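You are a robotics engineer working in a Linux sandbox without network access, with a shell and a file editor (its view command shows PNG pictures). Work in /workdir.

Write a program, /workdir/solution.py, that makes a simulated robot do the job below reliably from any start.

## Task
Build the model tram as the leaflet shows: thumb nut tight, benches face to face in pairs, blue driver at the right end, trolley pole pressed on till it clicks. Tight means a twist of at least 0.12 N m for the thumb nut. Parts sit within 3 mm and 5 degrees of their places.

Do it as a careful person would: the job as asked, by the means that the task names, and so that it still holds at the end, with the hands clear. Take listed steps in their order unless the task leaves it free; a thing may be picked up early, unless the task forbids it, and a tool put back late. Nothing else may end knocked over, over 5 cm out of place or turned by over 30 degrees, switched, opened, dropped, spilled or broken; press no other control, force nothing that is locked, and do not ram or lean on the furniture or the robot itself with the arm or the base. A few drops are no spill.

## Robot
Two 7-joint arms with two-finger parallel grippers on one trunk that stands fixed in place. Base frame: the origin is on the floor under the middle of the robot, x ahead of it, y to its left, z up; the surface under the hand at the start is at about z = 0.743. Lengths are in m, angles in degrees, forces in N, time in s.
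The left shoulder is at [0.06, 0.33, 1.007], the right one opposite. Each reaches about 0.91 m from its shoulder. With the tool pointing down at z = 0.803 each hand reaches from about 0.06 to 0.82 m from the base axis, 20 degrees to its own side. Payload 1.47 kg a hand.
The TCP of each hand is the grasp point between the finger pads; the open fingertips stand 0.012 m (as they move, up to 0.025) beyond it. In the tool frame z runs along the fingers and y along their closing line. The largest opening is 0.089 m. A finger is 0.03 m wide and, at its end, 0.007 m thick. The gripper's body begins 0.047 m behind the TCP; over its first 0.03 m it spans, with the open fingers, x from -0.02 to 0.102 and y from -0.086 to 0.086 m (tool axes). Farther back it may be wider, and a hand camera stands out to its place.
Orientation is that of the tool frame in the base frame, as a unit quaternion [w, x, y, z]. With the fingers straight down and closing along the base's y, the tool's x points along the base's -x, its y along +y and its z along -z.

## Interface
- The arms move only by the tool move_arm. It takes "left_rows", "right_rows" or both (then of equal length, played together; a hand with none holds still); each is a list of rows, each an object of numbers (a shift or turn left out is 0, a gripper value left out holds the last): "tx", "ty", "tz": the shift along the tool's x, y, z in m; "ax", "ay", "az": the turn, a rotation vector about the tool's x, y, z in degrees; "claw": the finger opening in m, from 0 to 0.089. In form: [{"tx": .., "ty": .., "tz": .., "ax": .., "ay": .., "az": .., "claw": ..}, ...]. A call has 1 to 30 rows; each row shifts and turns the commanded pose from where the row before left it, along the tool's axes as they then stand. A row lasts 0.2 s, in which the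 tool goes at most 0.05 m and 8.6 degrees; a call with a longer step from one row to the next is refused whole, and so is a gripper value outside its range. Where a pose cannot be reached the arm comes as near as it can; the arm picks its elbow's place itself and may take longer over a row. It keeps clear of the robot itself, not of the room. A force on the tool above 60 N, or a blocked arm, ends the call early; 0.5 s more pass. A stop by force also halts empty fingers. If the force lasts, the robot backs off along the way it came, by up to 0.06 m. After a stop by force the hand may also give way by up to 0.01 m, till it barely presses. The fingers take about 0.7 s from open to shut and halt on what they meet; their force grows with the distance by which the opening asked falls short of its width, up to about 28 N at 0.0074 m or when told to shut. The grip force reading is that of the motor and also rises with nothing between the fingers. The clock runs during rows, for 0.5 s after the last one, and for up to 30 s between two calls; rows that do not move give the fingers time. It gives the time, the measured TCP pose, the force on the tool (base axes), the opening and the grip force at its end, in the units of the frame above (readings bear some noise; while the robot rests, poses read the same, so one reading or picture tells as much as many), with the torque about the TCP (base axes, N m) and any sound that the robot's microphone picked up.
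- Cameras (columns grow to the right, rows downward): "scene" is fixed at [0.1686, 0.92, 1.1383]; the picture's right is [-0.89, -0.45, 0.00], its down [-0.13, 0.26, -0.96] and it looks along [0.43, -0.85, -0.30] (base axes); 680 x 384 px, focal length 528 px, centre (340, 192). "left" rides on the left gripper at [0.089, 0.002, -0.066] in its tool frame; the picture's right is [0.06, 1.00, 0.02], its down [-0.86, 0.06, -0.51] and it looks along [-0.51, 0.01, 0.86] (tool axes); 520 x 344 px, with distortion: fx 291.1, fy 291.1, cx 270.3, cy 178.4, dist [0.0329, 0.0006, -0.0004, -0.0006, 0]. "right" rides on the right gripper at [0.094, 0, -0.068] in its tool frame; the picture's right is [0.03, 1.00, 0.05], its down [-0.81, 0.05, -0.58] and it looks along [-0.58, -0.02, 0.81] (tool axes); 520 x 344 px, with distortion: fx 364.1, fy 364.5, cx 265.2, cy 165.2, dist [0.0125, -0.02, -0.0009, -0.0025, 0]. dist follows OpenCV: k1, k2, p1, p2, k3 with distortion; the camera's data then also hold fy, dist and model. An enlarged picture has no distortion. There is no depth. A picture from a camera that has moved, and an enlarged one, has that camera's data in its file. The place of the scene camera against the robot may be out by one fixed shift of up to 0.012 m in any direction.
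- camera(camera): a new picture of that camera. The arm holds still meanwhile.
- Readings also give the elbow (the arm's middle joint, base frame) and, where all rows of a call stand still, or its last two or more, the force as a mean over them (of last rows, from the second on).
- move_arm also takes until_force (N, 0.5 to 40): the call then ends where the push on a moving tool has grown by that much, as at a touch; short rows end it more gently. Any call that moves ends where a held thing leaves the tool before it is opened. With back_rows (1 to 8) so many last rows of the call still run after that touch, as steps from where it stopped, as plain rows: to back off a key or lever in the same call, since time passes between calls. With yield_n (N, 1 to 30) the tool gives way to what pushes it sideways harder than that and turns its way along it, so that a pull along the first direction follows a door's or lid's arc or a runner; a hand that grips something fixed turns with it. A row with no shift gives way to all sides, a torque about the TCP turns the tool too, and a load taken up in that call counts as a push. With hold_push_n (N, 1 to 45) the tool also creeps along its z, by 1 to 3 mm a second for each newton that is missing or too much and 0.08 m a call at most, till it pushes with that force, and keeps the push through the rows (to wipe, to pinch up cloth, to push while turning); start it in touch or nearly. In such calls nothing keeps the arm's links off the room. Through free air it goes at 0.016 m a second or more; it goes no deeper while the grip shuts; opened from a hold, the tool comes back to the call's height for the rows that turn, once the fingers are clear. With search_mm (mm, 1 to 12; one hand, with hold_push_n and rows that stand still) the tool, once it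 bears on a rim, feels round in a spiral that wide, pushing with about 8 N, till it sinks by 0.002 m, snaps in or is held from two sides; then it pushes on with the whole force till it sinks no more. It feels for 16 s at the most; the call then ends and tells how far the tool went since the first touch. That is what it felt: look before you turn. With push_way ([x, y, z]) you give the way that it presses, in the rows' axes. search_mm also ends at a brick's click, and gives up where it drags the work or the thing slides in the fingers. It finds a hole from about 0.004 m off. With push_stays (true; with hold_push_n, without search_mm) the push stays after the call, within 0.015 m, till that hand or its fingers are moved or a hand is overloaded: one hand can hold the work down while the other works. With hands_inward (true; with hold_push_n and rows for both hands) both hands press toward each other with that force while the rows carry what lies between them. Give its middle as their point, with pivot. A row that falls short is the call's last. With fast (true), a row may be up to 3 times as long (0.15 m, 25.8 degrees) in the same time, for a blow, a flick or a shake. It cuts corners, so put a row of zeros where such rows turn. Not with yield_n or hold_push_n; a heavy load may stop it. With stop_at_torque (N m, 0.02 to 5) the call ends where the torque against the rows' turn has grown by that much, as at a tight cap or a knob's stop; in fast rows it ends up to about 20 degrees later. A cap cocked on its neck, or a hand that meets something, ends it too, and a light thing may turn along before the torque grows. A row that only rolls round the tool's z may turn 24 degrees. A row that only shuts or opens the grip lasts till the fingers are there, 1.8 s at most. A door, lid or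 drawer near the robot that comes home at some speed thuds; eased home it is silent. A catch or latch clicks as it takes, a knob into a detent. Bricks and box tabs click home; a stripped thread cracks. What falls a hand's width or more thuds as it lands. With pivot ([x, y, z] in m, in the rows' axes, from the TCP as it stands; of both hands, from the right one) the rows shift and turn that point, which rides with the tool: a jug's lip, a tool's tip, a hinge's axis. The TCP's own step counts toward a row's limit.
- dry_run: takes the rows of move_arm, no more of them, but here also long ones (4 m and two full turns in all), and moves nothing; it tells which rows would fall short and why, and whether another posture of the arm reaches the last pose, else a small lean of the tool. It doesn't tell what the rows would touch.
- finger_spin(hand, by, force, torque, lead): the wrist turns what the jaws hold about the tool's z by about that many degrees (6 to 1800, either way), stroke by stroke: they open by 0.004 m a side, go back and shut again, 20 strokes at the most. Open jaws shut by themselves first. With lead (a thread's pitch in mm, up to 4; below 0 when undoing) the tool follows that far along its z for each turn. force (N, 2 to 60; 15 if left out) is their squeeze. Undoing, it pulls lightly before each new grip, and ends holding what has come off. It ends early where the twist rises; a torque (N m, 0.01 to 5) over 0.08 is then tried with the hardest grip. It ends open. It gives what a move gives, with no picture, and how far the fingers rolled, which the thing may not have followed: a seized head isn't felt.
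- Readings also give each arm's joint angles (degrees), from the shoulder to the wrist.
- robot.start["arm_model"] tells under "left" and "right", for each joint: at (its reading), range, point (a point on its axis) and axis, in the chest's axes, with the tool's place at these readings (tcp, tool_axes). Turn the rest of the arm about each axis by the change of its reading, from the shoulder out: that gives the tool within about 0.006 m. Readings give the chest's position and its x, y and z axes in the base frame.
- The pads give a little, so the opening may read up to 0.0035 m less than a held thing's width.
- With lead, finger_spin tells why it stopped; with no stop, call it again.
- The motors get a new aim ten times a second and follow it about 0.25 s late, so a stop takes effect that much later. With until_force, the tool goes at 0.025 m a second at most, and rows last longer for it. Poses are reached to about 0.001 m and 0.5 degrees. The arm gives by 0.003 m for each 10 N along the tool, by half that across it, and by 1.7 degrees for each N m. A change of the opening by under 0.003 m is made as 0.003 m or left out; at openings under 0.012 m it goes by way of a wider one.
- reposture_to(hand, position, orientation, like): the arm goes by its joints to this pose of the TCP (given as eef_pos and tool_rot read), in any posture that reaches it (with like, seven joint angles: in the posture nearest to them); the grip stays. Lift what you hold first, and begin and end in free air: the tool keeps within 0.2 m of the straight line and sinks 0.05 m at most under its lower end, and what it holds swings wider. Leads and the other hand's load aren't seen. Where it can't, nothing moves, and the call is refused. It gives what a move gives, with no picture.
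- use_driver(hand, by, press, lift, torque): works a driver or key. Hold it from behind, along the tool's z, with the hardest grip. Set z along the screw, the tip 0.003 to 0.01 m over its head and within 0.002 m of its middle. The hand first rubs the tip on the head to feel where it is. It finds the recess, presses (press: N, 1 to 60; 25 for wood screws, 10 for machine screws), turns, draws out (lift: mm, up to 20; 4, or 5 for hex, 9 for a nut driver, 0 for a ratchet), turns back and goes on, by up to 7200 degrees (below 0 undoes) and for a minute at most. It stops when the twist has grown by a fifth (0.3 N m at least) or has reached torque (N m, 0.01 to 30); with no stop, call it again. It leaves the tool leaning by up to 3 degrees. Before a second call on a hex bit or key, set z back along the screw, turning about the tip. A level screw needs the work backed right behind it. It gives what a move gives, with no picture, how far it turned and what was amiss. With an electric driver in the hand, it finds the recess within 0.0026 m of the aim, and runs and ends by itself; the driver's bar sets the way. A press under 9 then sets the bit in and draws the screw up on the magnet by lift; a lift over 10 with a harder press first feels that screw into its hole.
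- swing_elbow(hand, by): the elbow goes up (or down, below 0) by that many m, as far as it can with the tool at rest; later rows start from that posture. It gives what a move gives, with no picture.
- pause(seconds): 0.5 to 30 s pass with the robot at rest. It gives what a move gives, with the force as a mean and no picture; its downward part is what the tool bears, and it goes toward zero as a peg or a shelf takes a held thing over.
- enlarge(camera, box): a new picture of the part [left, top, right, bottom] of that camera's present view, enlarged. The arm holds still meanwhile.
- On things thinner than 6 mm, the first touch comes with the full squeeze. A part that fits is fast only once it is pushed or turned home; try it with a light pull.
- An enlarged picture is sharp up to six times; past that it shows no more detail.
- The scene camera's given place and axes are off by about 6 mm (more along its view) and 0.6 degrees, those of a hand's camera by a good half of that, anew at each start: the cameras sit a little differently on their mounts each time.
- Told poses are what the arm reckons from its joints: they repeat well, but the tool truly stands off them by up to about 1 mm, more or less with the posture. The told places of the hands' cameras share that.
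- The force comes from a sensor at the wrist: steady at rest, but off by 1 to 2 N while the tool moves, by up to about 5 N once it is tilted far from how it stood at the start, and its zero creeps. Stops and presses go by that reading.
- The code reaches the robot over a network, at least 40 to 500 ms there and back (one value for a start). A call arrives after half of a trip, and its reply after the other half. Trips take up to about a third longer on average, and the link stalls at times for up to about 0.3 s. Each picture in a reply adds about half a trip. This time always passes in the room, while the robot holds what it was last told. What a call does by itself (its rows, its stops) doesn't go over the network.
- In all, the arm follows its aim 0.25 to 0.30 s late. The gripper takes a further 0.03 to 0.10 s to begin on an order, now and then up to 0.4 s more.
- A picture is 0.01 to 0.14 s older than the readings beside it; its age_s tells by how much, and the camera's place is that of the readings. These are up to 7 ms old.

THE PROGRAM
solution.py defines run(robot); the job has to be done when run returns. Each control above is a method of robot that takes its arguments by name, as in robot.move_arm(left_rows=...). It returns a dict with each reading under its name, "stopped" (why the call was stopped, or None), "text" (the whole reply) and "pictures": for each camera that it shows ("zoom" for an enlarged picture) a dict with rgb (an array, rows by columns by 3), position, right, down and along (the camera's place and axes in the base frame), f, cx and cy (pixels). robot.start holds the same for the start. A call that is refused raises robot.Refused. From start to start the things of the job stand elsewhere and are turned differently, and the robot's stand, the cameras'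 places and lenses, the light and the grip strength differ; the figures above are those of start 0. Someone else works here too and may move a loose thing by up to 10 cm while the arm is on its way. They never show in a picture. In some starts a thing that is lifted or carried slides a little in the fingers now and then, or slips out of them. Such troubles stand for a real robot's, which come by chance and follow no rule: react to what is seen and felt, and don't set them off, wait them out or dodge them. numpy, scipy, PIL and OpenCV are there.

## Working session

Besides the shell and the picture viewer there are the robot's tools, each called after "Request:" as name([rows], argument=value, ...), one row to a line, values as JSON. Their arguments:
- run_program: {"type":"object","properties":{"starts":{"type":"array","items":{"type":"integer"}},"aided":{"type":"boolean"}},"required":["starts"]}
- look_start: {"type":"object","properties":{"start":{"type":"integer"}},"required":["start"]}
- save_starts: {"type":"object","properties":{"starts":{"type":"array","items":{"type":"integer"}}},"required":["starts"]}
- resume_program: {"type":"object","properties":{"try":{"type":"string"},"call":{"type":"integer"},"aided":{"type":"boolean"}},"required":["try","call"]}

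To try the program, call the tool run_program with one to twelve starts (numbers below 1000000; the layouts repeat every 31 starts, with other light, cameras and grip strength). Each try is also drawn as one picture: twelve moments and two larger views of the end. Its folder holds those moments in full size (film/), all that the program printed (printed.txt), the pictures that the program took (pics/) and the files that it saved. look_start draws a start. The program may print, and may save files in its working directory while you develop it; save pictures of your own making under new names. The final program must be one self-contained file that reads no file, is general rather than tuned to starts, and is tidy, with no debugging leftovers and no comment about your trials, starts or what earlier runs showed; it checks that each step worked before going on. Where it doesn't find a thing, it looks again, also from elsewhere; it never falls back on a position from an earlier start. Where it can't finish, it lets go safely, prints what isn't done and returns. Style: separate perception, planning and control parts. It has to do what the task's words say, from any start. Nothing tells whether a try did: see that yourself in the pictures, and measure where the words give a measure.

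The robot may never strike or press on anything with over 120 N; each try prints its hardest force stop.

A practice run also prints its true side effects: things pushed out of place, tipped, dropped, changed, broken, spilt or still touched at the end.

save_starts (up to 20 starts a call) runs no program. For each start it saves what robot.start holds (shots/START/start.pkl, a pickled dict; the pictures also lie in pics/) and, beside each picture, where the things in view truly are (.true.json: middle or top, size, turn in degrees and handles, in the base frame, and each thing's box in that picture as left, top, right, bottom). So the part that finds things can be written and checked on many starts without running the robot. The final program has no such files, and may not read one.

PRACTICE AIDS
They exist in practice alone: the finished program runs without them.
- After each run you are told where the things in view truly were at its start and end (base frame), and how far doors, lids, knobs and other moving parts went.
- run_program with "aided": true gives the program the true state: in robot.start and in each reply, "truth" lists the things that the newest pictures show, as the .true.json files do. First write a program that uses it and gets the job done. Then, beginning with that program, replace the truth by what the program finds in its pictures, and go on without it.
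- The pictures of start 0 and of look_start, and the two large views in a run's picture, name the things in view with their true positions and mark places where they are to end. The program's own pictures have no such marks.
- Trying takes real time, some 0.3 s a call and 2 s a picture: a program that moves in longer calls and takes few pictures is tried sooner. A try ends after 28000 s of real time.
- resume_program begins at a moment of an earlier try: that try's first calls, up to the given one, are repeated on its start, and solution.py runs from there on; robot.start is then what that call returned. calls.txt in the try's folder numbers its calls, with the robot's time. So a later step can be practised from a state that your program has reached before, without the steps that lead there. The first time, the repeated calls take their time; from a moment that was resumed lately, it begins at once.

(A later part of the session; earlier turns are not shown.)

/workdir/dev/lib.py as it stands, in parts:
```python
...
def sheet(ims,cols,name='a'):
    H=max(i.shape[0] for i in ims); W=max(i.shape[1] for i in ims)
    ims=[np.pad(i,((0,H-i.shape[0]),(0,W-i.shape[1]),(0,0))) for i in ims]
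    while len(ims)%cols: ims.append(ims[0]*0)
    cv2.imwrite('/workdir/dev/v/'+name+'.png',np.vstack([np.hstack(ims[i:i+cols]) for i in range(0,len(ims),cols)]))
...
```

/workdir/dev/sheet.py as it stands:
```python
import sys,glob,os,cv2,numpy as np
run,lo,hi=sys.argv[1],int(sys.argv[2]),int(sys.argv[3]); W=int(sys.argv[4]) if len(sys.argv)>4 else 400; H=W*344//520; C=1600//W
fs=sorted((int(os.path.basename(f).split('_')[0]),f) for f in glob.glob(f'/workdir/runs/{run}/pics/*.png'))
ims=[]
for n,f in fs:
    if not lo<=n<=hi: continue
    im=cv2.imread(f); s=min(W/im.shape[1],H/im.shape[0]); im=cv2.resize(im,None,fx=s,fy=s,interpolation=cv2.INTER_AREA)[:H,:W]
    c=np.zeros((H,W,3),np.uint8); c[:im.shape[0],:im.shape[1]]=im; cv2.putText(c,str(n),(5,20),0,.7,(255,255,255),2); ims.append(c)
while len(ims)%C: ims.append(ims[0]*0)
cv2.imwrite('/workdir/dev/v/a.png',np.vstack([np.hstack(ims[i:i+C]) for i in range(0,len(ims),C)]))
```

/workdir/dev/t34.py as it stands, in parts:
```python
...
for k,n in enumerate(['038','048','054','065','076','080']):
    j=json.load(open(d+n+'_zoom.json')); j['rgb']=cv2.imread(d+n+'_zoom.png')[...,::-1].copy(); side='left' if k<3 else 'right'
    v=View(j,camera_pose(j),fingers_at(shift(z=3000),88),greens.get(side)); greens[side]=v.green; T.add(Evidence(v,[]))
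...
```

```bash
cd /workdir && cat src/g_control.py
```

```text
# ======================================================================================
# Control: one arm with its gripper and camera
# ======================================================================================

class Setback(Exception):
    """A step did not work out; it may be tried again."""


class Changed(Setback):
    """A plan no longer fits what is seen."""


class Lost(Setback):
    """A part is no longer at the point where it was."""

    def __init__(self, reason, kind, point):
        super().__init__(reason)
        self.kind, self.point = kind, point


class Stuck(Setback):
    """No part of a kind is known that can be got at."""

    def __init__(self, reason, kind):
        super().__init__(reason)
        self.kind = kind


class GiveUp(Exception):
    """The job cannot be finished."""


def camera_pose(picture):
    left, _, right = np.linalg.svd(np.array([picture['right'], picture['down'], picture['along']]).T)
    pose = shift(*1000 * np.asarray(picture['position']))
    pose[:3, :3] = left @ right
    return pose


def rows_through(start, poses, stride=49.0, twist=8.5):
    """The rows of move_arm that lead from a pose through others, in steps of limited size."""
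    rows = []
    for pose in poses:
        way = inv(start) @ pose
        rotation = rotvec_of(way)
        count = max(1, int(np.ceil(norm(way[:3, 3]) / stride - 1e-6)), int(np.ceil(norm(rotation) / twist)))
        for done in range(count):
            step = np.r_[apply(turn(-rotation * done / count), way[:3, 3]) / 1000, rotation] / count
            rows.append(dict(zip(('tx', 'ty', 'tz', 'ax', 'ay', 'az'), step.tolist())))
        start = pose
    return rows


class Arm:
    """Moves one hand, keeping track of the pose it was told (aim) and the one it reads (pose)."""

    def __init__(self, robot, side):
        self.robot, self.side, self.clicked = robot, side, False
        self._read(robot.start)
        self.home, self.aim, self.offset = self.pose, self.pose, np.zeros(6)
        self.lens = robot.start['pictures'].get(side) or robot.camera(camera=side)['pictures'][side]
        self.told_mount = inv(self.pose) @ camera_pose(self.lens)
        self.correction, self.green = np.eye(4), None
        self.load, self.width = None, 0.0

    def _read(self, reply):
        side = self.side
        self.pose = shift(*1000 * np.asarray(reply[f'{side}_eef_pos']))
        self.pose[:3, :3] = Rotation.from_quat(np.roll(reply[f'{side}_tool_rot'], -1)).as_matrix()
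        self.force = np.asarray(reply[f'{side}_ft_force'], float)
        self.torque = np.asarray(reply[f'{side}_ft_torque'], float)
        self.opening = 1000 * reply[f'{side}_opening']
        self.joints = np.asarray(reply[f'{side}_joint angles'], float)
        self.roll = SIDES[side] * self.joints[6]
        self.elbow = 1000 * np.asarray(reply[f'{side}_elbow'])
        self.stopped = reply['stopped']
        self.clicked |= bool(re.search('heard:.*(snap|click)', reply['text']))

    @property
    def mount(self):
        return self.told_mount @ self.correction

    @property
    def hand(self):
        return Body('hand', self.pose, hand_at(round(self.opening)).shape)

    @property
    def carried(self):
        return self.load.at(self.pose @ self.load.pose)

    def play(self, rows, **options):
        """Runs rows, and tells whether all of them ran."""
        for first in range(0, len(rows), 30):
            self._read(self.robot.move_arm(**{f'{self.side}_rows': rows[first:first + 30]}, **options))
            if self.stopped:
                self.aim, self.offset = self.pose, np.zeros(6)
                return False
        return True

    def follow(self, poses, stride=49.0):
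        """Goes through poses in free air; if it ends off the last one with nothing in its way, it makes up for that."""
        for way, leeway in ((poses, 6), (poses[-1:], 8)):
            rows, self.aim = rows_through(self.aim, way, stride) + [{}], poses[-1]
            finished = self.play(rows)
            self.check_grip()
            if not finished:
                raise Setback(f'the {self.side} arm was stopped: {self.stopped}')
            miss, is_touching = gap(self.pose, self.aim), norm(self.force) > 10
            if norm(miss[:3]) < (8 if is_touching else leeway) and norm(miss[3:]) < 3:
                return
            self.aim = self.pose
            if is_touching:
                break
        raise Setback(f'the {self.side} arm fell short')

    def can_follow(self, poses):
        some = [poses[k] for k in np.unique(np.linspace(0, len(poses) - 1, 28).round().astype(int))]
        reply = self.robot.dry_run(**{f'{self.side}_rows': rows_through(self.aim, some, 2000, 180)})
        return 'every row is in reach' in reply['text']

    def settle(self, goal, tries=3):
        """Goes to a near goal, and learns from a few tries how far the arm stands off its aim there."""
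        offsets = [gap(self.aim, self.pose)]
        for _ in range(tries):
            aim = nudge(goal, np.mean(offsets, 0))
            self.follow([shift(z=3) @ aim, aim, aim], 10)
            offsets.append(gap(self.aim, self.pose))
        self.offset = np.mean(offsets, 0)

    def feel(self, goal, stride, force=4.0):
        """Goes straight toward a near goal, and tells whether it touched something on the way."""
        aim = nudge(goal, self.offset)
        rows, self.aim = rows_through(self.aim, [aim], stride), aim
        finished = self.play(rows, until_force=force)
        self.check_grip()
        return not finished

    def press_till_click(self, forces):
        """Pushes along the tool with one force after the other till a click is heard, and eases off."""
        for force in forces:
            if not self.clicked:
                self.play([{}] * 15, hold_push_n=force)
        self.play([{}] * 15, hold_push_n=1)
        self.aim, self.offset = self.pose, np.zeros(6)

    def bear_down(self, force, rows, **options):
        """Runs rows while pushing straight down."""
        self.play(rows, hold_push_n=force, push_way=(-self.pose[2, :3]).tolist(), **options)
        self.aim, self.offset = self.pose, np.zeros(6)

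    def travel(self, poses, table):
        """Follows a route leg by leg; on long ways the elbow drifts to a side, and is put back up in between."""
        done = 0
        while done < len(poses):
            is_askew = self._is_askew(table)
            if is_askew and done:
                self._straighten()
            count = 1 if is_askew and not done else int(np.clip((table.wall_gap(self.elbow) - 90) / 13, 3, 15))
            self.follow(poses[done:done + count], 25 if self.load else 49)
            done += count

    def _is_askew(self, table):
        way, elbow = unit(Posture(self.pose, self.side).wrist - shoulder(self.side)), self.elbow - shoulder(self.side)
        hinge = unit(np.cross(Z, way))
        outward = SIDES[self.side] * heading((elbow @ np.cross(way, hinge), elbow @ hinge))
        return abs(self.joints[2]) > 40 or not -25 < outward < (6 if table.wall_gap(self.elbow) < 135 else 25)

    def _straighten(self):
        goal = within_reach(shift(z=70) @ self.aim, self.side)
        posture, like = Posture(goal, self.side), self.joints * (0, 1, 0, 1, 0, 1, 0)
        if abs(self.roll + wrap(posture.roll - self.roll)) > 168:
            return
        like[[0, 4, 6]] = SIDES[self.side] * np.array([-heading(posture.wrist - shoulder(self.side)),
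                                                       posture.twist, posture.roll])
        with contextlib.suppress(self.robot.Refused):
            self._read(self.robot.reposture_to(
                hand=self.side, position=(goal[:3, 3] / 1000).tolist(), like=like.tolist(),
                orientation=np.roll(Rotation.from_matrix(goal[:3, :3]).as_quat(), 1).tolist()))
            self.aim = self.pose if self.stopped else goal

    def twist(self, angle, rate, **options):
        """Rolls the tool about its own axis, and tells whether it got all the way."""
        self.aim, count = self.aim @ turn(Z * angle), int(abs(angle) / rate) + 1
        return self.play([{'az': angle / count}] * count, **options)

    def set_opening(self, opening):
        self.play([{'claw': float(np.clip(opening, 0, WIDEST)) / 1000}])

    def open_wide(self):
        if self.opening < WIDEST - 4:
            self.set_opening(WIDEST)

    def holds(self):
        """Whether the fingers stand at the width of what they should hold."""
        return max(0.5, self.width - 3.5) < self.opening < self.width + 2

    def check_grip(self):
        if self.load and ('left the tool' in (self.stopped or '') or self.opening < min(3.0, 0.3 * self.width)):
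            dropped, self.load = self.carried, None
            raise Lost(f'the {dropped.kind} slipped out of the fingers', dropped.kind, dropped.middle)

    def picture(self, points=None):
        """A view through the hand's camera: all that it sees, or enlarged around points."""
        lens = self.lens
        size = np.array(lens['rgb'].shape[1::-1])
        low, high = np.zeros(2), size
        if points is not None:
            local = apply(inv(self.pose @ self.mount), points)
            flat = np.clip(local[:, :2] / np.maximum(local[:, 2:], 1), -1.2, 1.2)
            pixels = flat * (1 + lens['dist'][0] * dot(flat, flat)) * lens['f'] + (lens['cx'], lens['cy'])
            low, high = np.clip(pixels.min(0) - 2, 0, size), np.clip(pixels.max(0) + 2, 0, size)
        half = size / 2 * np.clip(((high - low) / size).max(), 0.17, 1)
        middle = np.clip((low + high) / 2, half, size - half)
        box = np.rint(np.r_[middle - half, middle + half]).astype(int).tolist()
        picture = self.robot.enlarge(camera=self.side, box=box)['pictures']['zoom']
        view = View(picture, camera_pose(picture) @ self.correction, fingers_at(self.pose, self.opening), self.green)
        self.green = view.green
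        return view


class Rig:
    """Both arms over the table: while one works, the other waits at its own side."""

    def __init__(self, robot, world):
        self.world, self.arms = world, {side: Arm(robot, side) for side in SIDES}

    @property
    def clicked(self):
        return any(arm.clicked for arm in self.arms.values())

    def listen(self):
        """Forgets the clicks heard so far."""
        for arm in self.arms.values():
            arm.clicked = False

    def use(self, side):
        for arm in self.arms.values():
            if arm.side != side:
                self.park(arm)
        return self.arms[side]

    def nearest(self, point):
        return self.use('left' if point[1] > 0 else 'right')

    def park(self, arm):
        goal = waiting_pose(self.world.table, arm.side)
        if norm(gap(arm.aim, goal)) > 10:
            self.reach(arm, goal)

    def reach_any(self, arm, goals, obstacles=()):
        """Goes over the things on the table to an early one of some poses, skipping more of them after each failure."""
        terrain = Terrain(self.world.table, [*self.world.bodies(), *obstacles])
        for number, goal in zip(range(129), goals):
            poses = number in (0, 1, 2, 4, 8, 16, 32, 64, 128) and terrain.route(arm, goal)
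            if poses and arm.can_follow(poses):
                return arm.travel(poses, self.world.table)
        raise Setback(f'the {arm.side} arm has no way to its goal')

    def reach(self, arm, goal, obstacles=()):
        self.reach_any(arm, [goal], obstacles)
```

```bash
cd /workdir && grep -n "SETBACK\|PLAN" runs/071_start218/log.txt | tail -12; n=$(grep -n "SETBACK the fingers did not" runs/071_start218/log.txt | head -1 | cut -d: -f1); sed -n "$((n-25)),$((n+25))p" runs/071_start218/log.txt | cut -c1-200; ls runs/070_start218/pics/*.png | sed 's/.*\///' | sort -n | tail -70 | tr '\n' ' ' | sed 's/_zoom.png//g'
```

```text
302:[582 1002s] PLAN near side left side [673. 178. 767.] cost 0.0 w4 lean 0 up [0. 0. 1.] seat
319:[604 1044s] PLAN far side left side [717. 173. 767.] cost 1.8 w4 lean 0 up [-0. -0.  1.] seat
337:[629 1092s] PLAN right cab right cab [ 616. -366.  764.] cost 0.0 w48 lean 0 up [0. 0. 1.] seat
354:[656 1139s] PLAN left cab right cab [ 560. -545.  764.] cost 0.7 w48 lean 0 up [-0.  0.  1.] seat
393:[712 1205s] PLAN roof left roof [883. 251. 751.] cost 12.7 w56.0 lean 15 up [-0. -0.  1.] [740. 310. 736.] [0. 0. 1.] to 15
401:[732 1248s] PLAN roof left roof [741. 310. 751.] cost 0.0 w56 lean 0 up [0. 0. 1.] seat
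417:[754 1284s] PLAN right destination box right box [547. 171. 744.] cost 0.2 w26 lean 0 up [-0. -0.  1.] seat
434:[783 1344s] PLAN left destination box right box [ 838. -173.  744.] cost 10.3 w12 lean 15 up [-0. -0.  1.] [ 720. -200.  736.] [0. 0. 1.] to 15
442:[800 1377s] PLAN left destination box right box [ 720. -200.  744.] cost 0.0 w26 lean 0 up [0. 0. 1.] seat
460:[838 1438s] PLAN trolley pole right pole [ 875. -453.  744.] cost 13.3 w2.3 lean 38 up [0.2 1.  0. ] handover [724. -20. 806.]
463:[848 1468s] SETBACK the fingers did not close on the pole 1
467:[870 1504s] PLAN trolley pole right pole [ 875. -453.  744.] cost 13.3 w2.3 lean 38 up [0.2 1.  0. ] handover [724. -20. 806.]
[796 1369s]     fit check_load box q=0.90 n=290 [ 0.16  1.06  0.35  0.04 -0.94 -0.63]
[796 1369s]     fit check_load box q=0.91 n=287 [-0.06  1.07  0.61 -0.04 -1.14 -0.79]
[798 1374s]     felt True 4.77 above goal; xy [-0.05  0.39] F [0.4 0.2 1. ]
[798 1374s]     note box [ 720. -200.  744.] 150 [0. 0. 1.]
[800 1377s] PLAN left destination box right box [ 720. -200.  744.] cost 0.0 w26 lean 0 up [0. 0. 1.] seat
[805 1384s]     fit _fit_or_forget box q=0.92 n=797 [-0.88 -0.15 -0.09  0.    0.   -1.22]
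[805 1384s]     fit _fit_or_forget box q=0.92 n=797 [-0.88 -0.15 -0.09  0.    0.   -1.22]
[809 1391s]   grasp 25.9/26 [-0.04  0.    0.25  0.    0.03  0.  ] [-0.2 -0.2  0.8]
[815 1399s]     fit check_load box q=0.87 n=787 [-0.4   0.25  0.59  0.06 -0.11  0.03]
[815 1399s]     fit check_load box q=0.89 n=785 [-0.87  0.2   1.1   0.13  0.06  0.14]
[815 1399s]     fit line_up roof q=0.85 n=671 [-0.4   1.15  1.29  0.   -0.    0.19]
[819 1404s]     fit check_load box q=0.91 n=1007 [-0.24  0.39  0.03 -0.01  0.28  0.14]
[819 1404s]     fit check_load box q=0.91 n=1009 [-0.27  0.39  0.07  0.02  0.34  0.2 ]
[819 1404s]     fit line_up roof q=0.70 n=282 [ 0.38 -0.39 -0.39 -0.    0.   -0.11]
[821 1408s]     felt False -0.01 above goal; xy [0.8  0.18] F [0.2 0.  0.4]
[822 1414s]     slipped in: F [ 0.3 -0.5  0.5] at [0.39 0.25 1.1 ]
[823 1415s]     felt True 3.19 above goal; xy [0.23 0.05] F [ 0.1 -0.5  1.1]
[823 1415s]   HEIGHT left destination box -1.80 F [ 0.1 -0.5  1.1] T [-0.01  0.05  0.02] off [ 0.08  0.3  -1.8 ]
[826 1418s]     fit _is_seated roof q=0.75 n=302 [ 0.22  0.29 -1.02  0.    0.    0.12]
[826 1418s]     fit _sits box q=0.95 n=432 [ 0.12  0.28  0.71 -0.    0.    0.15]
[826 1418s]     fit _sits box q=0.96 n=432 [ 0.14  0.38  0.92 -0.3   0.03  0.19]
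[838 1438s]   PIN pole [ 872. -454.  744.] 12 (array([ 875., -453.,  744.]), array([0.15, 0.99, 0.  ])) 0.76
[838 1438s] PLAN trolley pole right pole [ 875. -453.  744.] cost 13.3 w2.3 lean 38 up [0.2 1.  0. ] handover [724. -20. 806.]
[842 1457s]     fit _fit_or_forget pole q=0.63 n=384 [-0.7   0.26 -0.4  -0.    0.    0.24]
[842 1457s]     fit _fit_or_forget pole q=0.69 n=376 [-4.37 -0.97 -0.07  0.   -0.    0.26]
[848 1468s] SETBACK the fingers did not close on the pole 1
[858 1484s]     note pole [ 874. -453.  744.] -9 [0.13 0.99 0.03]
[868 1502s]    reposture right [-17.  57.  -0.  58.  20.  57.  81.] from [ -1.  57. -31.  58.  52.  57.  67.] to [-14.  51.  -6.  54.  26.  58.  79.] miss [-0.49  0.08 -0.23] []
[870 1504s]   PIN pole [ 874. -453.  744.] 12 (array([ 875., -453.,  744.]), array([0.15, 0.99, 0.  ])) 0.74
[870 1504s] PLAN trolley pole right pole [ 875. -453.  744.] cost 13.3 w2.3 lean 38 up [0.2 1.  0. ] handover [724. -20. 806.]
[874 1515s]     fit _fit_or_forget pole q=0.67 n=362 [-0.34  0.42 -0.21 -0.    0.    0.18]
[874 1515s]     fit _fit_or_forget pole q=0.69 n=377 [-3.68 -0.7  -0.07  0.   -0.    0.2 ]
[878 1522s]   grasp 4.1/2.3 [ 0.08  0.    0.02 -0.    0.22 -0.  ] [0.2 0.1 0.3]
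[880 1524s]     fit check_load pole q=0.81 n=149 [ 0.82  0.37  0.21  0.22 -0.6   0.56]
[880 1524s]     fit check_load pole q=0.81 n=160 [-1.32  0.68  2.44  0.16 -1.43 -0.05]
[889 1542s]     fit check_load pole q=0.82 n=528 [ 0.35 -0.31  0.74 -0.04  0.25 -0.29]
[889 1542s]     fit check_load pole q=0.82 n=527 [ 0.32 -0.33  0.8   0.11  0.25 -0.36]
[893 1550s]   grasp 24.0/24 [0.03 0.   0.3  0.   0.23 0.  ] [ 0.3  0.  -1.2]
[899 1557s]    reposture right [ 10.  35.   0.  96.  41.  36. -30.] from [-22.  35.  41.  96.  16.  36. -20.] to [  2.  25.  11.  89.  36.  50. -27.] miss [-0.19 -0.11  0.85] []
[902 1563s]     fit check_load pole q=0.86 n=443 [ 0.37 -0.7   0.01 -0.38 -0.77 -0.3 ]
[902 1563s]     fit check_load pole q=0.84 n=446 [ 0.39 -0.82 -0.02 -0.16 -0.84  0.14]
[908 1574s]     fit check_load pole q=0.79 n=514 [-0.5  -0.23  0.03 -0.33  0.63  0.69]
[908 1574s]     fit check_load pole q=0.80 n=515 [-0.53 -0.26  0.11 -0.71  0.97  0.62]
[908 1574s]     fit line_up roof q=0.84 n=649 [ 0.76  0.93 -0.03  0.   -0.   -0.46]
[908 1574s]     swivel 0.7499591247064755 to place 0.9524650503310738
[908 1574s]     fit _find_pin roof q=0.88 n=61 [-0.02 -0.47  0.01  0.    0.   -0.  ]
[912 1579s]     fit check_load pole q=0.80 n=571 [ 0.35  0.05  0.06 -0.2   0.32  0.76]
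[912 1579s]     fit check_load pole q=0.81 n=572 [ 0.28  0.    0.17 -0.3   0.55  0.82]
[912 1579s]     fit line_up roof q=0.81 n=619 [-0.13  0.51  0.08  0.    0.    0.02]
[912 1579s]     swivel 0.7499670395240949 to place -0.11426488572790454
[912 1579s]     fit _find_pin roof q=0.90 n=16 [-0.13  0.03  0.   -0.   -0.    0.  ]
783 784 785 786 794 802 810 820 823 829 837 846 847 850 851 859 864 872 881 889 890 893 894 902 906 910 914 918 929 934 935 938 942 946 951 960 961 964 968 973 977 988 989 994 998 1002 1008 1019 1020 1023 1027 1031 1035 1049 1050 1053 1057 1061 1065 1069 1070 1073 1077 1081 1085 1090 1091 1094 1100 1104 
```

```bash
cd /workdir && python3 dev/sheet.py 070_start218 945 1050 260
```

```text
(no output)
```

View /workdir/dev/v/a.png

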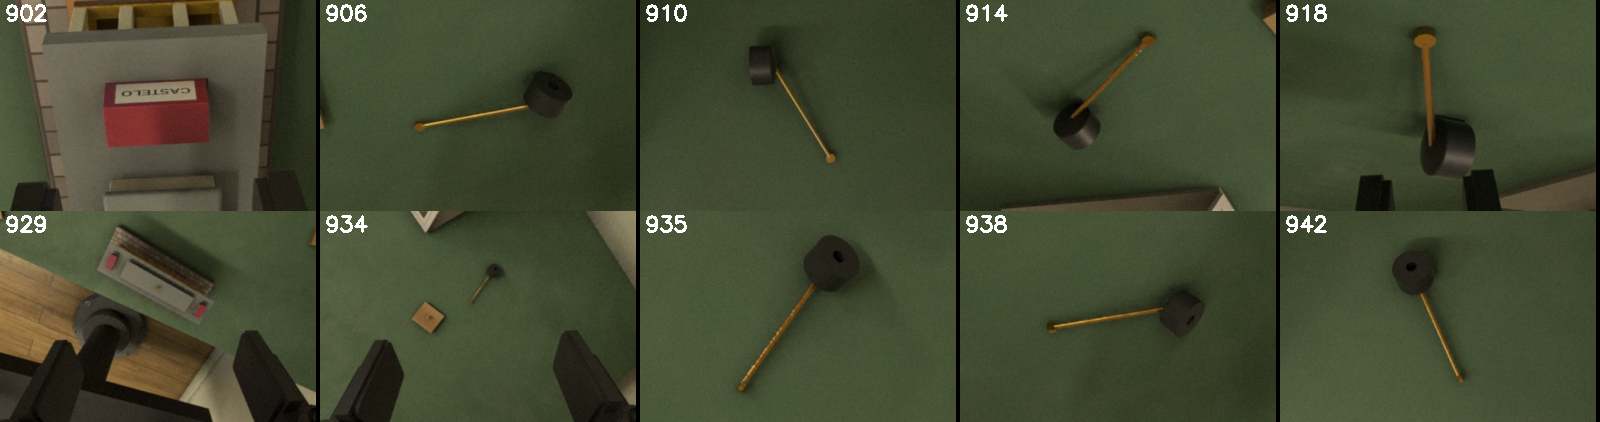

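```bash
cd /workdir && python3 dev/sheet.py 070_start218 900 945 320; grep -n -i "pole" src/b_kit.py | head -50
```

```text
102:POLE_BASE_HEIGHT = 14.5
103:POLE_ROD = shift(z=13.25) @ turn((0, -61.2, 0))
106:def pole_solids():
108:            rod(2.1, (3, 69.1), 'brass', sides=12).moved(POLE_ROD),
109:            rod(5.9, 2.2, 'brass', sides=12).moved(POLE_ROD @ shift(z=69.1) @ ALONG_Y)]
135:    'box': box_solids(), 'pole': pole_solids(), 'rack': rack_solids(),
158:          'peg': 1, 'wheelset': 2, 'pole': 1, 'bench': 4, 'box': 2, 'nut': 1, 'driver': 1, 'passenger': 1}
162:ONE_WAY = ('bench', 'side', 'cab', 'pole')
170:    'pole': [*[unit(np.array([0.17, end, 0.02])) for end in ENDS], unit(-0.45 * X - 0.89 * Z)],
176:    return LYING_UPS[kind][:2] if kind == 'pole' else [Z]
262:    'pole': [(apply(POLE_ROD, Z * along), (POLE_ROD @ turn(Z * roll))[:3, 1], 2.3)
271:    'pole': ((5, 0, 3), 24),
275:LOOSE_HEIGHTS = {'nut': 6.2, 'pole': 1.5}
343:    Seat('trolley pole', 'pole', 'roof', shift(z=22.6), 8.4),
```

View /workdir/dev/v/a.png

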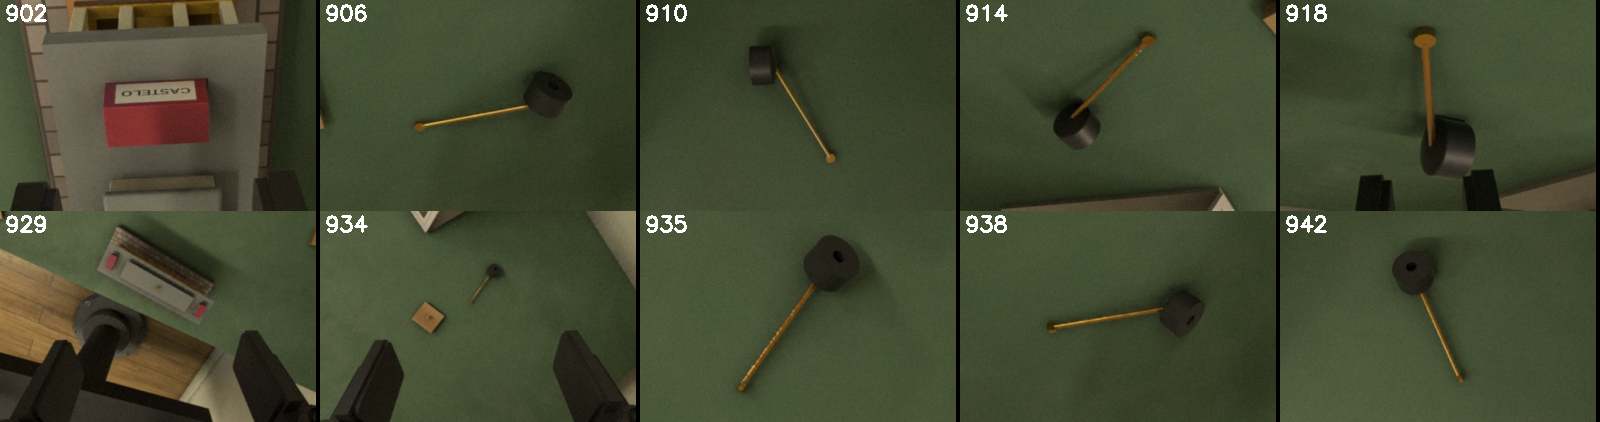

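```bash
cd /workdir && grep -h -B2 "grasp .*/2.3" runs/06*/log.txt runs/071*/log.txt | grep -v "^--" | awk '/fit/{printf "%s %s %s %s %s | ", $6,$8,$9,$10,$11} /grasp/{print $4}' | tail -50; echo; grep -c "did not close on the pole" runs/0[5-7]*/printed.txt | grep -v ":0"; sed -n 160,200p src/b_kit.py; sed -n 240,280p src/b_kit.py
```

```text
q=0.88 [ 0.33 0.84 -0.06 | 3.6/2.3
q=0.90 [ 0.15 -0.44 -0.06 | 4.1/2.3
q=0.64 [ 0.22 -0.45 -0.09 | 4.0/2.3
q=0.92 [-0.78 -0.55 -0.08 -0. | 4.0/2.3
q=0.90 [ 0.24 -0.57 0.05 | 4.1/2.3
q=0.80 [ 0.3 2.39 -0.26 | 4.1/2.3
q=0.80 [-0.17 0.26 0.17 -0. | 4.0/2.3
q=0.67 [0.18 0.01 0.02 0. | 4.1/2.3
q=0.78 [ 0.69 2.75 -0.49 | 3.8/2.3
q=0.55 [ 0.31 -0.11 -0.13 | 4.0/2.3
q=0.81 [-0.12 -0.78 -0.16 -0. | 4.0/2.3
q=0.88 [-0.15 0.33 -0.13 -0. | 3.5/2.3
q=0.89 [ 0.37 -0.1 0.12 | 4.0/2.3
q=0.77 [-2.34 -2.6 -0.11 0. | 4.0/2.3
q=0.82 [-0.36 0.34 -0.16 0. | 3.8/2.3
q=0.77 [ 0.23 3.43 -0.32 | 3.8/2.3
q=0.91 [ 0.3 0.24 -0.08 | 4.0/2.3
q=0.91 [ 0.47 -0.14 0.01 | 4.0/2.3
q=0.75 [-0.55 2.15 -0.16 -0. | 4.0/2.3
q=0.81 [ 0.49 0.18 0.04 | 4.0/2.3
q=0.88 [ 1.01 -0.35 0.05 | 4.0/2.3
q=0.79 [ 0.67 2.45 0.13 | 4.0/2.3
q=0.75 [-2.07 -1.33 -0.43 -0. | 3.9/2.3
q=0.91 [ 0.48 -0.11 -0.01 | 4.1/2.3
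q=0.74 [ 0.7 1.81 -0.45 | 4.1/2.3
q=0.90 [ 0.23 -0.5 0.09 | 4.1/2.3
q=0.75 [ 0.27 2.24 -0.2 | 4.1/2.3
q=0.92 [ 0.03 0.63 -0.04 | 4.0/2.3
q=0.69 [ 0.52 -1.48 -0.05 | 3.6/2.3
q=0.76 [-2.25 -0.6 -0.04 0. | 4.0/2.3
q=0.59 [ 0.22 -0.2 -0.15 | 4.1/2.3
q=0.74 [-2.19 -2.62 -0.49 -0. | 4.1/2.3
q=0.74 [-0.01 3.05 -0.03 -0. | q=0.74 [-0.01 3.04 -0. -0. | 3.6/2.3
q=0.75 [-0.05 2.57 -0.1 -0. | q=0.75 [-0.06 2.53 -0.11 -0. | 4.0/2.3
q=0.73 [ 0.3 -0.17 -0. | q=0.73 [ 0.3 -0.17 -0. | 3.6/2.3
q=0.85 [-0.71 0.32 0.03 0. | q=0.85 [-0.65 0.25 0.03 0. | 3.8/2.3
q=0.64 [ 0.25 -0.19 -0.02 | q=0.58 [ 0.26 -0.27 0. | 4.0/2.3
q=0.92 [-0.14 -0.07 -0.07 -0. | q=0.92 [-0.14 -0.07 -0.07 -0. | 3.7/2.3
q=0.90 [ 0.2 -0.49 -0.1 | q=0.90 [ 0.2 -0.49 -0.1 | 4.1/2.3
q=0.78 [ 0.1 2.36 -0.14 | q=0.77 [ 0.12 2.41 -0.13 | 4.1/2.3
q=0.65 [ 0.66 -0.08 -0.02 | q=0.66 [ 0.65 -0.08 -0.02 | 4.0/2.3
q=0.77 [ 0.36 2.12 -0.12 | q=0.77 [ 0.37 2.15 -0.11 | 4.0/2.3
q=0.81 [-0.32 0.51 -0.12 0. | q=0.81 [-0.32 0.51 -0.12 0. | 4.0/2.3
q=0.86 [ 0.54 0.06 0.1 | q=0.86 [ 0.54 0.07 0.1 | 4.0/2.3
q=0.78 [ 0.44 -1.38 0.33 | q=0.78 [ 0.44 -1.37 0.33 | 4.0/2.3
q=0.67 [ 1.9 -2.2 -0.18 | q=0.66 [ 1.9 -2.21 -0.17 | 3.8/2.3
q=0.78 [-1.32 -0.95 -0.08 0. | q=0.78 [-1.29 -0.91 -0.09 0. | 4.0/2.3
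q=0.67 [-0.34 0.42 -0.21 -0. | q=0.69 [-3.68 -0.7 -0.07 0. | 4.1/2.3
q=0.64 [ 0.21 -0.55 -0.07 | q=0.64 [ 0.21 -0.55 -0.07 | 4.0/2.3
q=0.77 [-1.65 -1.33 0.06 0. | q=0.78 [-1.59 -1.26 0.05 0. | 4.0/2.3

runs/051_start127/printed.txt:2
runs/064_start177/printed.txt:1
runs/070_start218/printed.txt:1
runs/070_start220/printed.txt:1
runs/071_start218/printed.txt:1
FIGURES = ('driver', 'passenger')
ROUND = ('nut', *FIGURES)
ONE_WAY = ('bench', 'side', 'cab', 'pole')
SQUAT = ('nut', 'bench', 'box')

# The directions of a fallen part that may point up, in the order of how hard it is to right the part from there.
LYING_UPS = {
    'truck': [Y, unit(0.24 * Y - Z)], 'floor': [-Z], 'roof': [unit(0.59 * Y - Z)], 'nut': [X, -Z], 'driver': [X],
    'passenger': [X], 'bench': [-X, Y, -Y, X], 'cab': [X, -X, Y, -Y, -Z], 'box': [Y, X, -Z],
    'side': [unit(Y - 0.04 * Z), unit(-Y - 0.08 * Z)],
    'pole': [*[unit(np.array([0.17, end, 0.02])) for end in ENDS], unit(-0.45 * X - 0.89 * Z)],
}


def usual_ups(kind):
    """The directions of a thing that point up while it rests in its usual way."""
    return LYING_UPS[kind][:2] if kind == 'pole' else [Z]


def faces(kind):
    return [Z, *LYING_UPS.get(kind, ())]


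def resting(kind, up, yaw, spot):
    """The pose of a thing that rests with its middle over a spot."""
    shape, pose = SHAPES[kind], turn(Z * yaw) @ turn(swing(up, Z))
    return shift(*(spot - np.r_[apply(pose, shape.middle)[:2], apply(pose, shape.hull)[:, 2].min()])) @ pose


def likenesses(kind):
    """The turns that leave a part as it is."""
    if kind in ROUND:
        return [turn(Z * angle) for angle in range(0, 360, 30)]
    if kind == 'wheelset':
        return [turn(Z * end) @ turn(Y * roll) for end in (0, 180) for roll in range(0, 360, 15)]
    return [np.eye(4)] if kind in ONE_WAY else [np.eye(4), turn(Z * 180)]


def releases(kind, up):
    """The poses, against one at rest, in which a part may be let go, with their costs; squat parts tip home."""
    rest, found = resting(kind, up, 0, np.zeros(3)), {}
def across(width, axes, xs=(0,), ys=(0,), zs=(0,)):
    """Where fingers can take a part: the points between the pads, their closing lines, and the width there."""
    return [(np.array(point), axis, width) for *point, axis in itertools.product(xs, ys, zs, axes)]


PINCHES = {
    'plinth': across(20, [Y], zs=[33]) + across(26, [X], zs=[33]),
    'wheelset': across(52, [Y]) + across(21.8, [X], ys=(-15, 15)),
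    'truck': across(50, [Y], (0, -40, 40), zs=(6, 13)) + across(20, [Z], (-44, 44), (-21, 21), [10]),
    'floor': across(58, [Y], (0, -45, 45, -85, 85), zs=[4]) + across(8, [Z], (-74, 74), (-25, 25), [4]),
    'nut': across(20.3, AROUND, zs=(5, 8.5, 12)),
    'bench': across(24, [Y], [-3], zs=[13]) + across(24, [Y], [-6], zs=[19]) + across(24, [Y], [6], zs=[11])
    + across(16, [X], ys=(0, -8, 8), zs=[10]),
    **dict.fromkeys(FIGURES, across(12, AROUND, zs=(17, 21)) + across(39, [Z], zs=[19.5])),
    'side': across(4, [Y], (0, -42, 42), [-1], [47]) + across(10, [Y], (-42, 42), zs=[2.4])
    + across(56, [unit(Z - 0.08 * Y)], (0, -42, 42, -58, 58), [-1], [28])
    + across(56, [unit(Z + 0.04 * Y)], (0, -42, 42, -58, 58), zs=[28]),
    'cab': across(48, [Y], zs=(8, 21, 48)) + across(22, [X], ys=(-19, 19), zs=(8, 21, 48)),
    'roof': across(56, [Y], (0, -40, 40, -80, 80), zs=[9]) + across(38.3, [Y], (0, -40, 40), zs=[2.3])
    + across(7, [Z], (-45, 45), (-24, 24), [9.5]) + across(6, AROUND, zs=[28.3]),
    'box': across(26, [Y], zs=[10]) + across(26, [Y], (-4.5, 4.5), zs=(1.5, 14.7))
    + across(12, [X], ys=(0, -8, 8), zs=(4, 11)),
    'pole': [(apply(POLE_ROD, Z * along), (POLE_ROD @ turn(Z * roll))[:3, 1], 2.3)
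             for along in (28, 40, 47) for roll in (-55, -25, -8, 0, 8, 25, 55, 90)] + across(24, AROUND, zs=[7]),
}

# The grip from above with which a part is built in: where the fingertips end, and the width along y.
SEATING_GRIPS = {
    'wheelset': ((0, 0, -7), 52), 'truck': ((0, 0, 6), 50), 'floor': ((0, 0, 1.3), 58), 'nut': ((0, 0, 5), 20.3),
    'bench': ((0, 0, 7.5), 24), 'driver': ((7.5, 0, 12), 12), 'passenger': ((7.5, 0, 12), 12),
    'side': ((0, -1, 35), 4), 'cab': ((0, 0, 22), 48), 'roof': ((0, 0, 4), 56), 'box': ((0, 0, 7.5), 26),
    'pole': ((5, 0, 3), 24),
}

# How high above its seat a part stays till it is turned or pressed home.
LOOSE_HEIGHTS = {'nut': 6.2, 'pole': 1.5}

# The part that, once it is built in, keeps a kind of part from being knocked out.
SECURED_BY = {'wheelset': 'truck', 'truck': 'floor', 'floor': 'thumb nut', 'nut': 'thumb nut',
              **dict.fromkeys(('bench', *FIGURES, 'side', 'cab'), 'roof')}
```

```bash
cd /workdir && ls dev; cat dev/ed.py; grep -n "def penetrates" -A12 src/a_geometry.py src/b_kit.py; grep -n "def likelier" -A8 src/c_fit.py; grep -n "SECURED_BY" src/*.py; grep -n "def rarity" -B1 -A14 src/c_fit.py
```

```text
at.py
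ba.py
ba2.py
base0.py
build.py
collect.py
corr4.pkl
drop.py
e1.py
e2.py
e3.py
ed.py
ik.py
ik2.py
last.py
lg.sh
lib.py
log.py
models0.py
mont.py
montage.py
mv.py
ortho.py
rv.py
sheet.py
sl.py
sl.sh
stop_roof.py
t1.py
t10.py
t11.py
t12.py
t13.py
t14.py
t15.py
t16.py
t17.py
t18.py
t19.py
t2.py
t20.py
t21.py
t22.py
t23.py
t24.py
t25.py
t26.py
t27.py
t28.py
t29.py
t3.py
t30.py
t31.py
t32.py
t33.py
t34.py
t35.py
t36.py
t37.py
t38.py
t39.py
t4.py
t40.py
t41.py
t42.py
t43.py
t44.py
t45.py
t46.py
t47.py
t48.py
t49.py
t5.py
t50.py
t51.py
t52.py
t53.py
t54.py
t55.py
t56.py
t6.py
t60.py
t61.py
t62.py
t63.py
t64.py
t7.py
t8.py
t9.py
tr.py
truth.py
v
x1.py
x2.py
x3.py
def sub(path,a,b):
    path='/workdir/src/'+path if '/' not in path else path
    s=open(path).read(); assert s.count(a)==1,(path,s.count(a),a); open(path,'w').write(s.replace(a,b))
def between(path,a,b,new):
    path='/workdir/src/'+path if '/' not in path else path
    s=open(path).read(); i=s.index(a); j=s.index(b,i) if b else len(s); open(path,'w').write(s[:i]+new+s[j:])
src/a_geometry.py:235:    def penetrates(self, other, share=0.03):
src/a_geometry.py-236-        """Whether more than a share of it lies deeper inside another body than errors of fitting explain."""
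src/a_geometry.py-237-        return (other.shape.distance(apply(inv(other.pose) @ self.pose, self.shape.skin)) < -1.2).mean() > share
src/a_geometry.py-238-
src/a_geometry.py-239-    @property
src/a_geometry.py-240-    def middle(self):
src/a_geometry.py-241-        return apply(self.pose, self.shape.middle)
src/a_geometry.py-242-
src/a_geometry.py-243-    @property
src/a_geometry.py-244-    def hull(self):
src/a_geometry.py-245-        return apply(self.pose, self.shape.hull)
src/a_geometry.py-246-
src/a_geometry.py-247-    def surroundings(self, margin):
251:def likelier(expected, surprising, lead):
252-    """The first of two fits, unless the second is better by a lead."""
253-    return surprising if surprising.quality > expected.quality + lead else expected
254-
255-
256-def calibrate(fits):
257-    """The correction to a camera's told place, and the true pose of the flat thing that it saw in fits."""
258-    middle = fits[0].body.shape.middle
259-    rough = shift(*fits[0].pose[:3, 3]) @ turn(Z * heading(fits[0].pose[:3, 0]))
src/b_kit.py:278:SECURED_BY = {'wheelset': 'truck', 'truck': 'floor', 'floor': 'thumb nut', 'nut': 'thumb nut',
src/f_plan.py:92:                          if seat.name in self.model and SECURED_BY.get(seat.kind) not in self.model]
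79-
80:def rarity(directions):
81-    """Weights that keep the few edges across a slender thing from being outvoted by the many along it."""
82-    shares = ((directions @ directions.T) ** 2).sum(1) / max(len(directions), 1)
83-    return np.clip(0.2 / shares, 1, 15)
84-
85-
86-class Trace:
87-    """Points on a body's visible edges, and the picture's edges found across each of them."""
88-
89-    def __init__(self, view, body, others, reach, count=500):
90-        self.view, self.pixel = view, max(view.pixel_size(body.middle), 0.02)
91-        self._pick_points(body, count)
92-        self._keep_visible(body, others)
93-        self.reach = int(np.clip(reach / self.pixel, 4, 70))
94-        if len(self.points):
```

```bash
cd /workdir && cat > dev/sheet.py <<'EOF'
import sys,glob,os,cv2,numpy as np
# usage: sheet.py RUN_startN lo hi [W]   (lo, hi and labels are call numbers)
run,lo,hi=sys.argv[1],int(sys.argv[2]),int(sys.argv[3]); W=int(sys.argv[4]) if len(sys.argv)>4 else 400; H=W*344//520; C=1600//W
fs=[f for _,f in sorted((int(os.path.basename(f).split('_')[0]),f) for f in glob.glob(f'/workdir/runs/{run}/pics/*zoom.png'))]
calls=[int(l.split()[0]) for l in open(f'/workdir/runs/{run}/calls.txt') if 'enlarge' in l]
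ims=[]
for n,f in zip(calls[-len(fs):],fs):
    if not lo<=n<=hi: continue
    im=cv2.imread(f); s=min(W/im.shape[1],H/im.shape[0]); im=cv2.resize(im,None,fx=s,fy=s,interpolation=cv2.INTER_AREA)[:H,:W]
    c=np.zeros((H,W,3),np.uint8); c[:im.shape[0],:im.shape[1]]=im; cv2.putText(c,str(n),(5,20),0,.7,(255,255,255),2); ims.append(c)
while len(ims)%C: ims.append(ims[0]*0)
cv2.imwrite('/workdir/dev/v/a.png',np.vstack([np.hstack(ims[i:i+C]) for i in range(0,len(ims),C)]))
EOF
python3 dev/sheet.py 070_start214 560 1000 160; python3 - <<'EOF'
import glob,os
run='070_start218'
fs=sorted(int(os.path.basename(f).split('_')[0]) for f in glob.glob(f'/workdir/runs/{run}/pics/*zoom.png'))
calls=[int(l.split()[0]) for l in open(f'/workdir/runs/{run}/calls.txt') if 'enlarge' in l]
m=dict(zip(fs,calls)); print(len(fs),len(calls),{k:m[k] for k in (918,929,934,938,942,946,951)})
print(''.join(open(f'/workdir/runs/{run}/calls.txt').readlines()[m[918]-2:m[918]+9]))
EOF
```

```text
228 228 {918: 854, 929: 865, 934: 869, 938: 873, 942: 877, 946: 881, 951: 886}
853 1491.9 s move_arm
854 1492.1 s enlarge
855 1494.1 s move_arm
856 1496.6 s move_arm
857 1498.2 s move_arm
858 1499.5 s move_arm
859 1500.7 s move_arm
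860 1502.5 s move_arm
861 1504.1 s move_arm
862 1504.4 s dry_run
863 1508.3 s move_arm
```

View /workdir/dev/v/a.png

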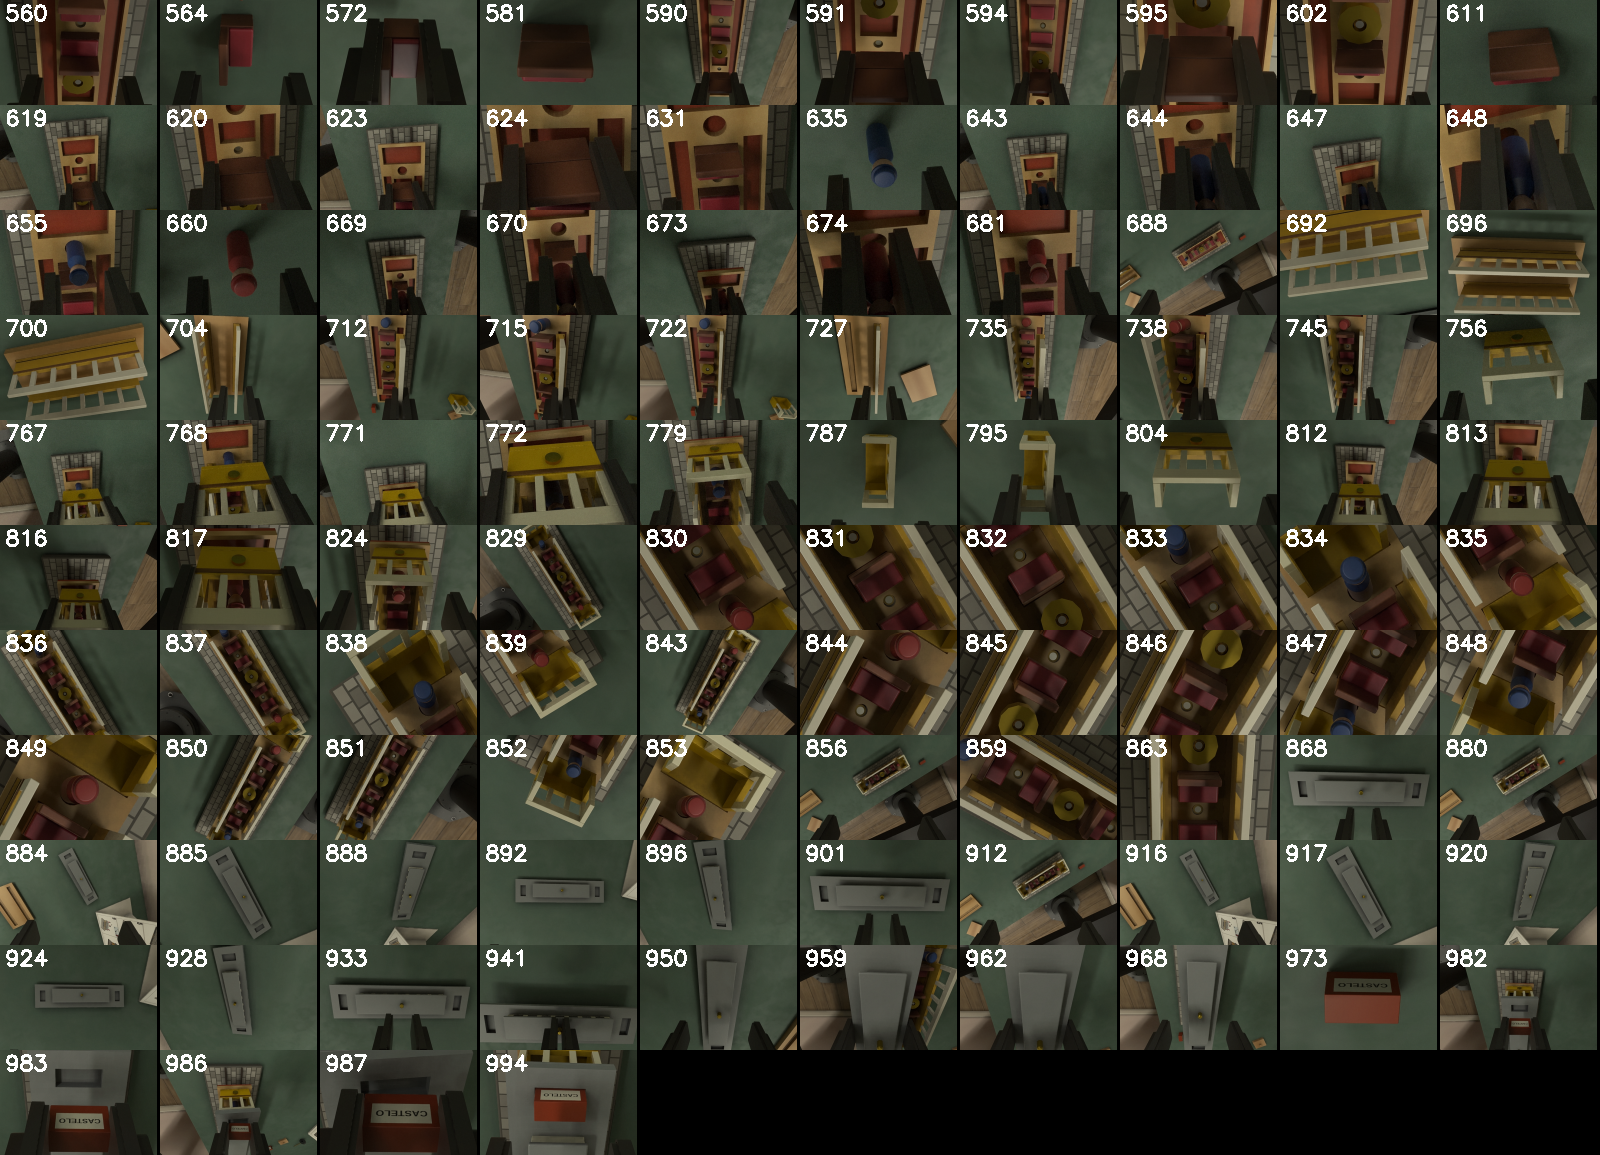

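```bash
cd /workdir && sed -n 679,689p runs/070_start214/calls.txt; sed -n 868,876p runs/070_start214/calls.txt; grep -h "TABLE" runs/071_start214/log.txt; grep -h "END" runs/071_start214/log.txt; grep -h "grasp .*/6" runs/0[5-7]*/log.txt | awk '{printf "%s ", $4}'; grep -l "blocked" runs/0[4-7]*/printed.txt; cat > solution.py <<'EOF'
def run(robot):
    print(' | '.join(l for l in robot.start['text'].splitlines() if not l.startswith(('chest','truth')))[:1300])
    robot.enlarge(camera='scene', box=[300,0,680,215])
    raise SystemExit('probe only')
EOF
```

```text
679 1215.4 s move_arm
680 1217.1 s move_arm
681 1217.3 s enlarge
682 1217.8 s dry_run
683 1221.4 s move_arm
684 1222.8 s move_arm
685 1223.1 s dry_run
686 1227.2 s move_arm
687 1229.0 s move_arm
688 1229.2 s enlarge
689 1231.0 s dry_run
868 1544.5 s enlarge
869 1546.4 s move_arm
870 1548.8 s move_arm
871 1550.7 s move_arm
872 1551.8 s move_arm
873 1553.0 s move_arm
874 1554.1 s move_arm
875 1556.0 s move_arm
876 1557.6 s move_arm
[58 85s] TABLE 7.0 [399.43  27.05] [   0.   -535.09] [762.87 767.77] [961.23 153.82 887.5 ]
[106 158s] TABLE 6.5 [398.06  41.51] [   0.  -546.8] [757.89 752.46] [957.29 153.52 886.17]
[1242 2138s] END real 2475 cpu 188 elbow -0.433 MB 459
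6.0/6.0 6.0/6.0 6.0/6.0 6.0/6.0 6.1/6.0 6.0/6.0 6.1/6.0 5.9/6.0 6.0/6.0 5.9/6.0 6.1/6.0 5.9/6.0 5.9/6.0 6.0/6.0 runs/070_start214/printed.txt
```

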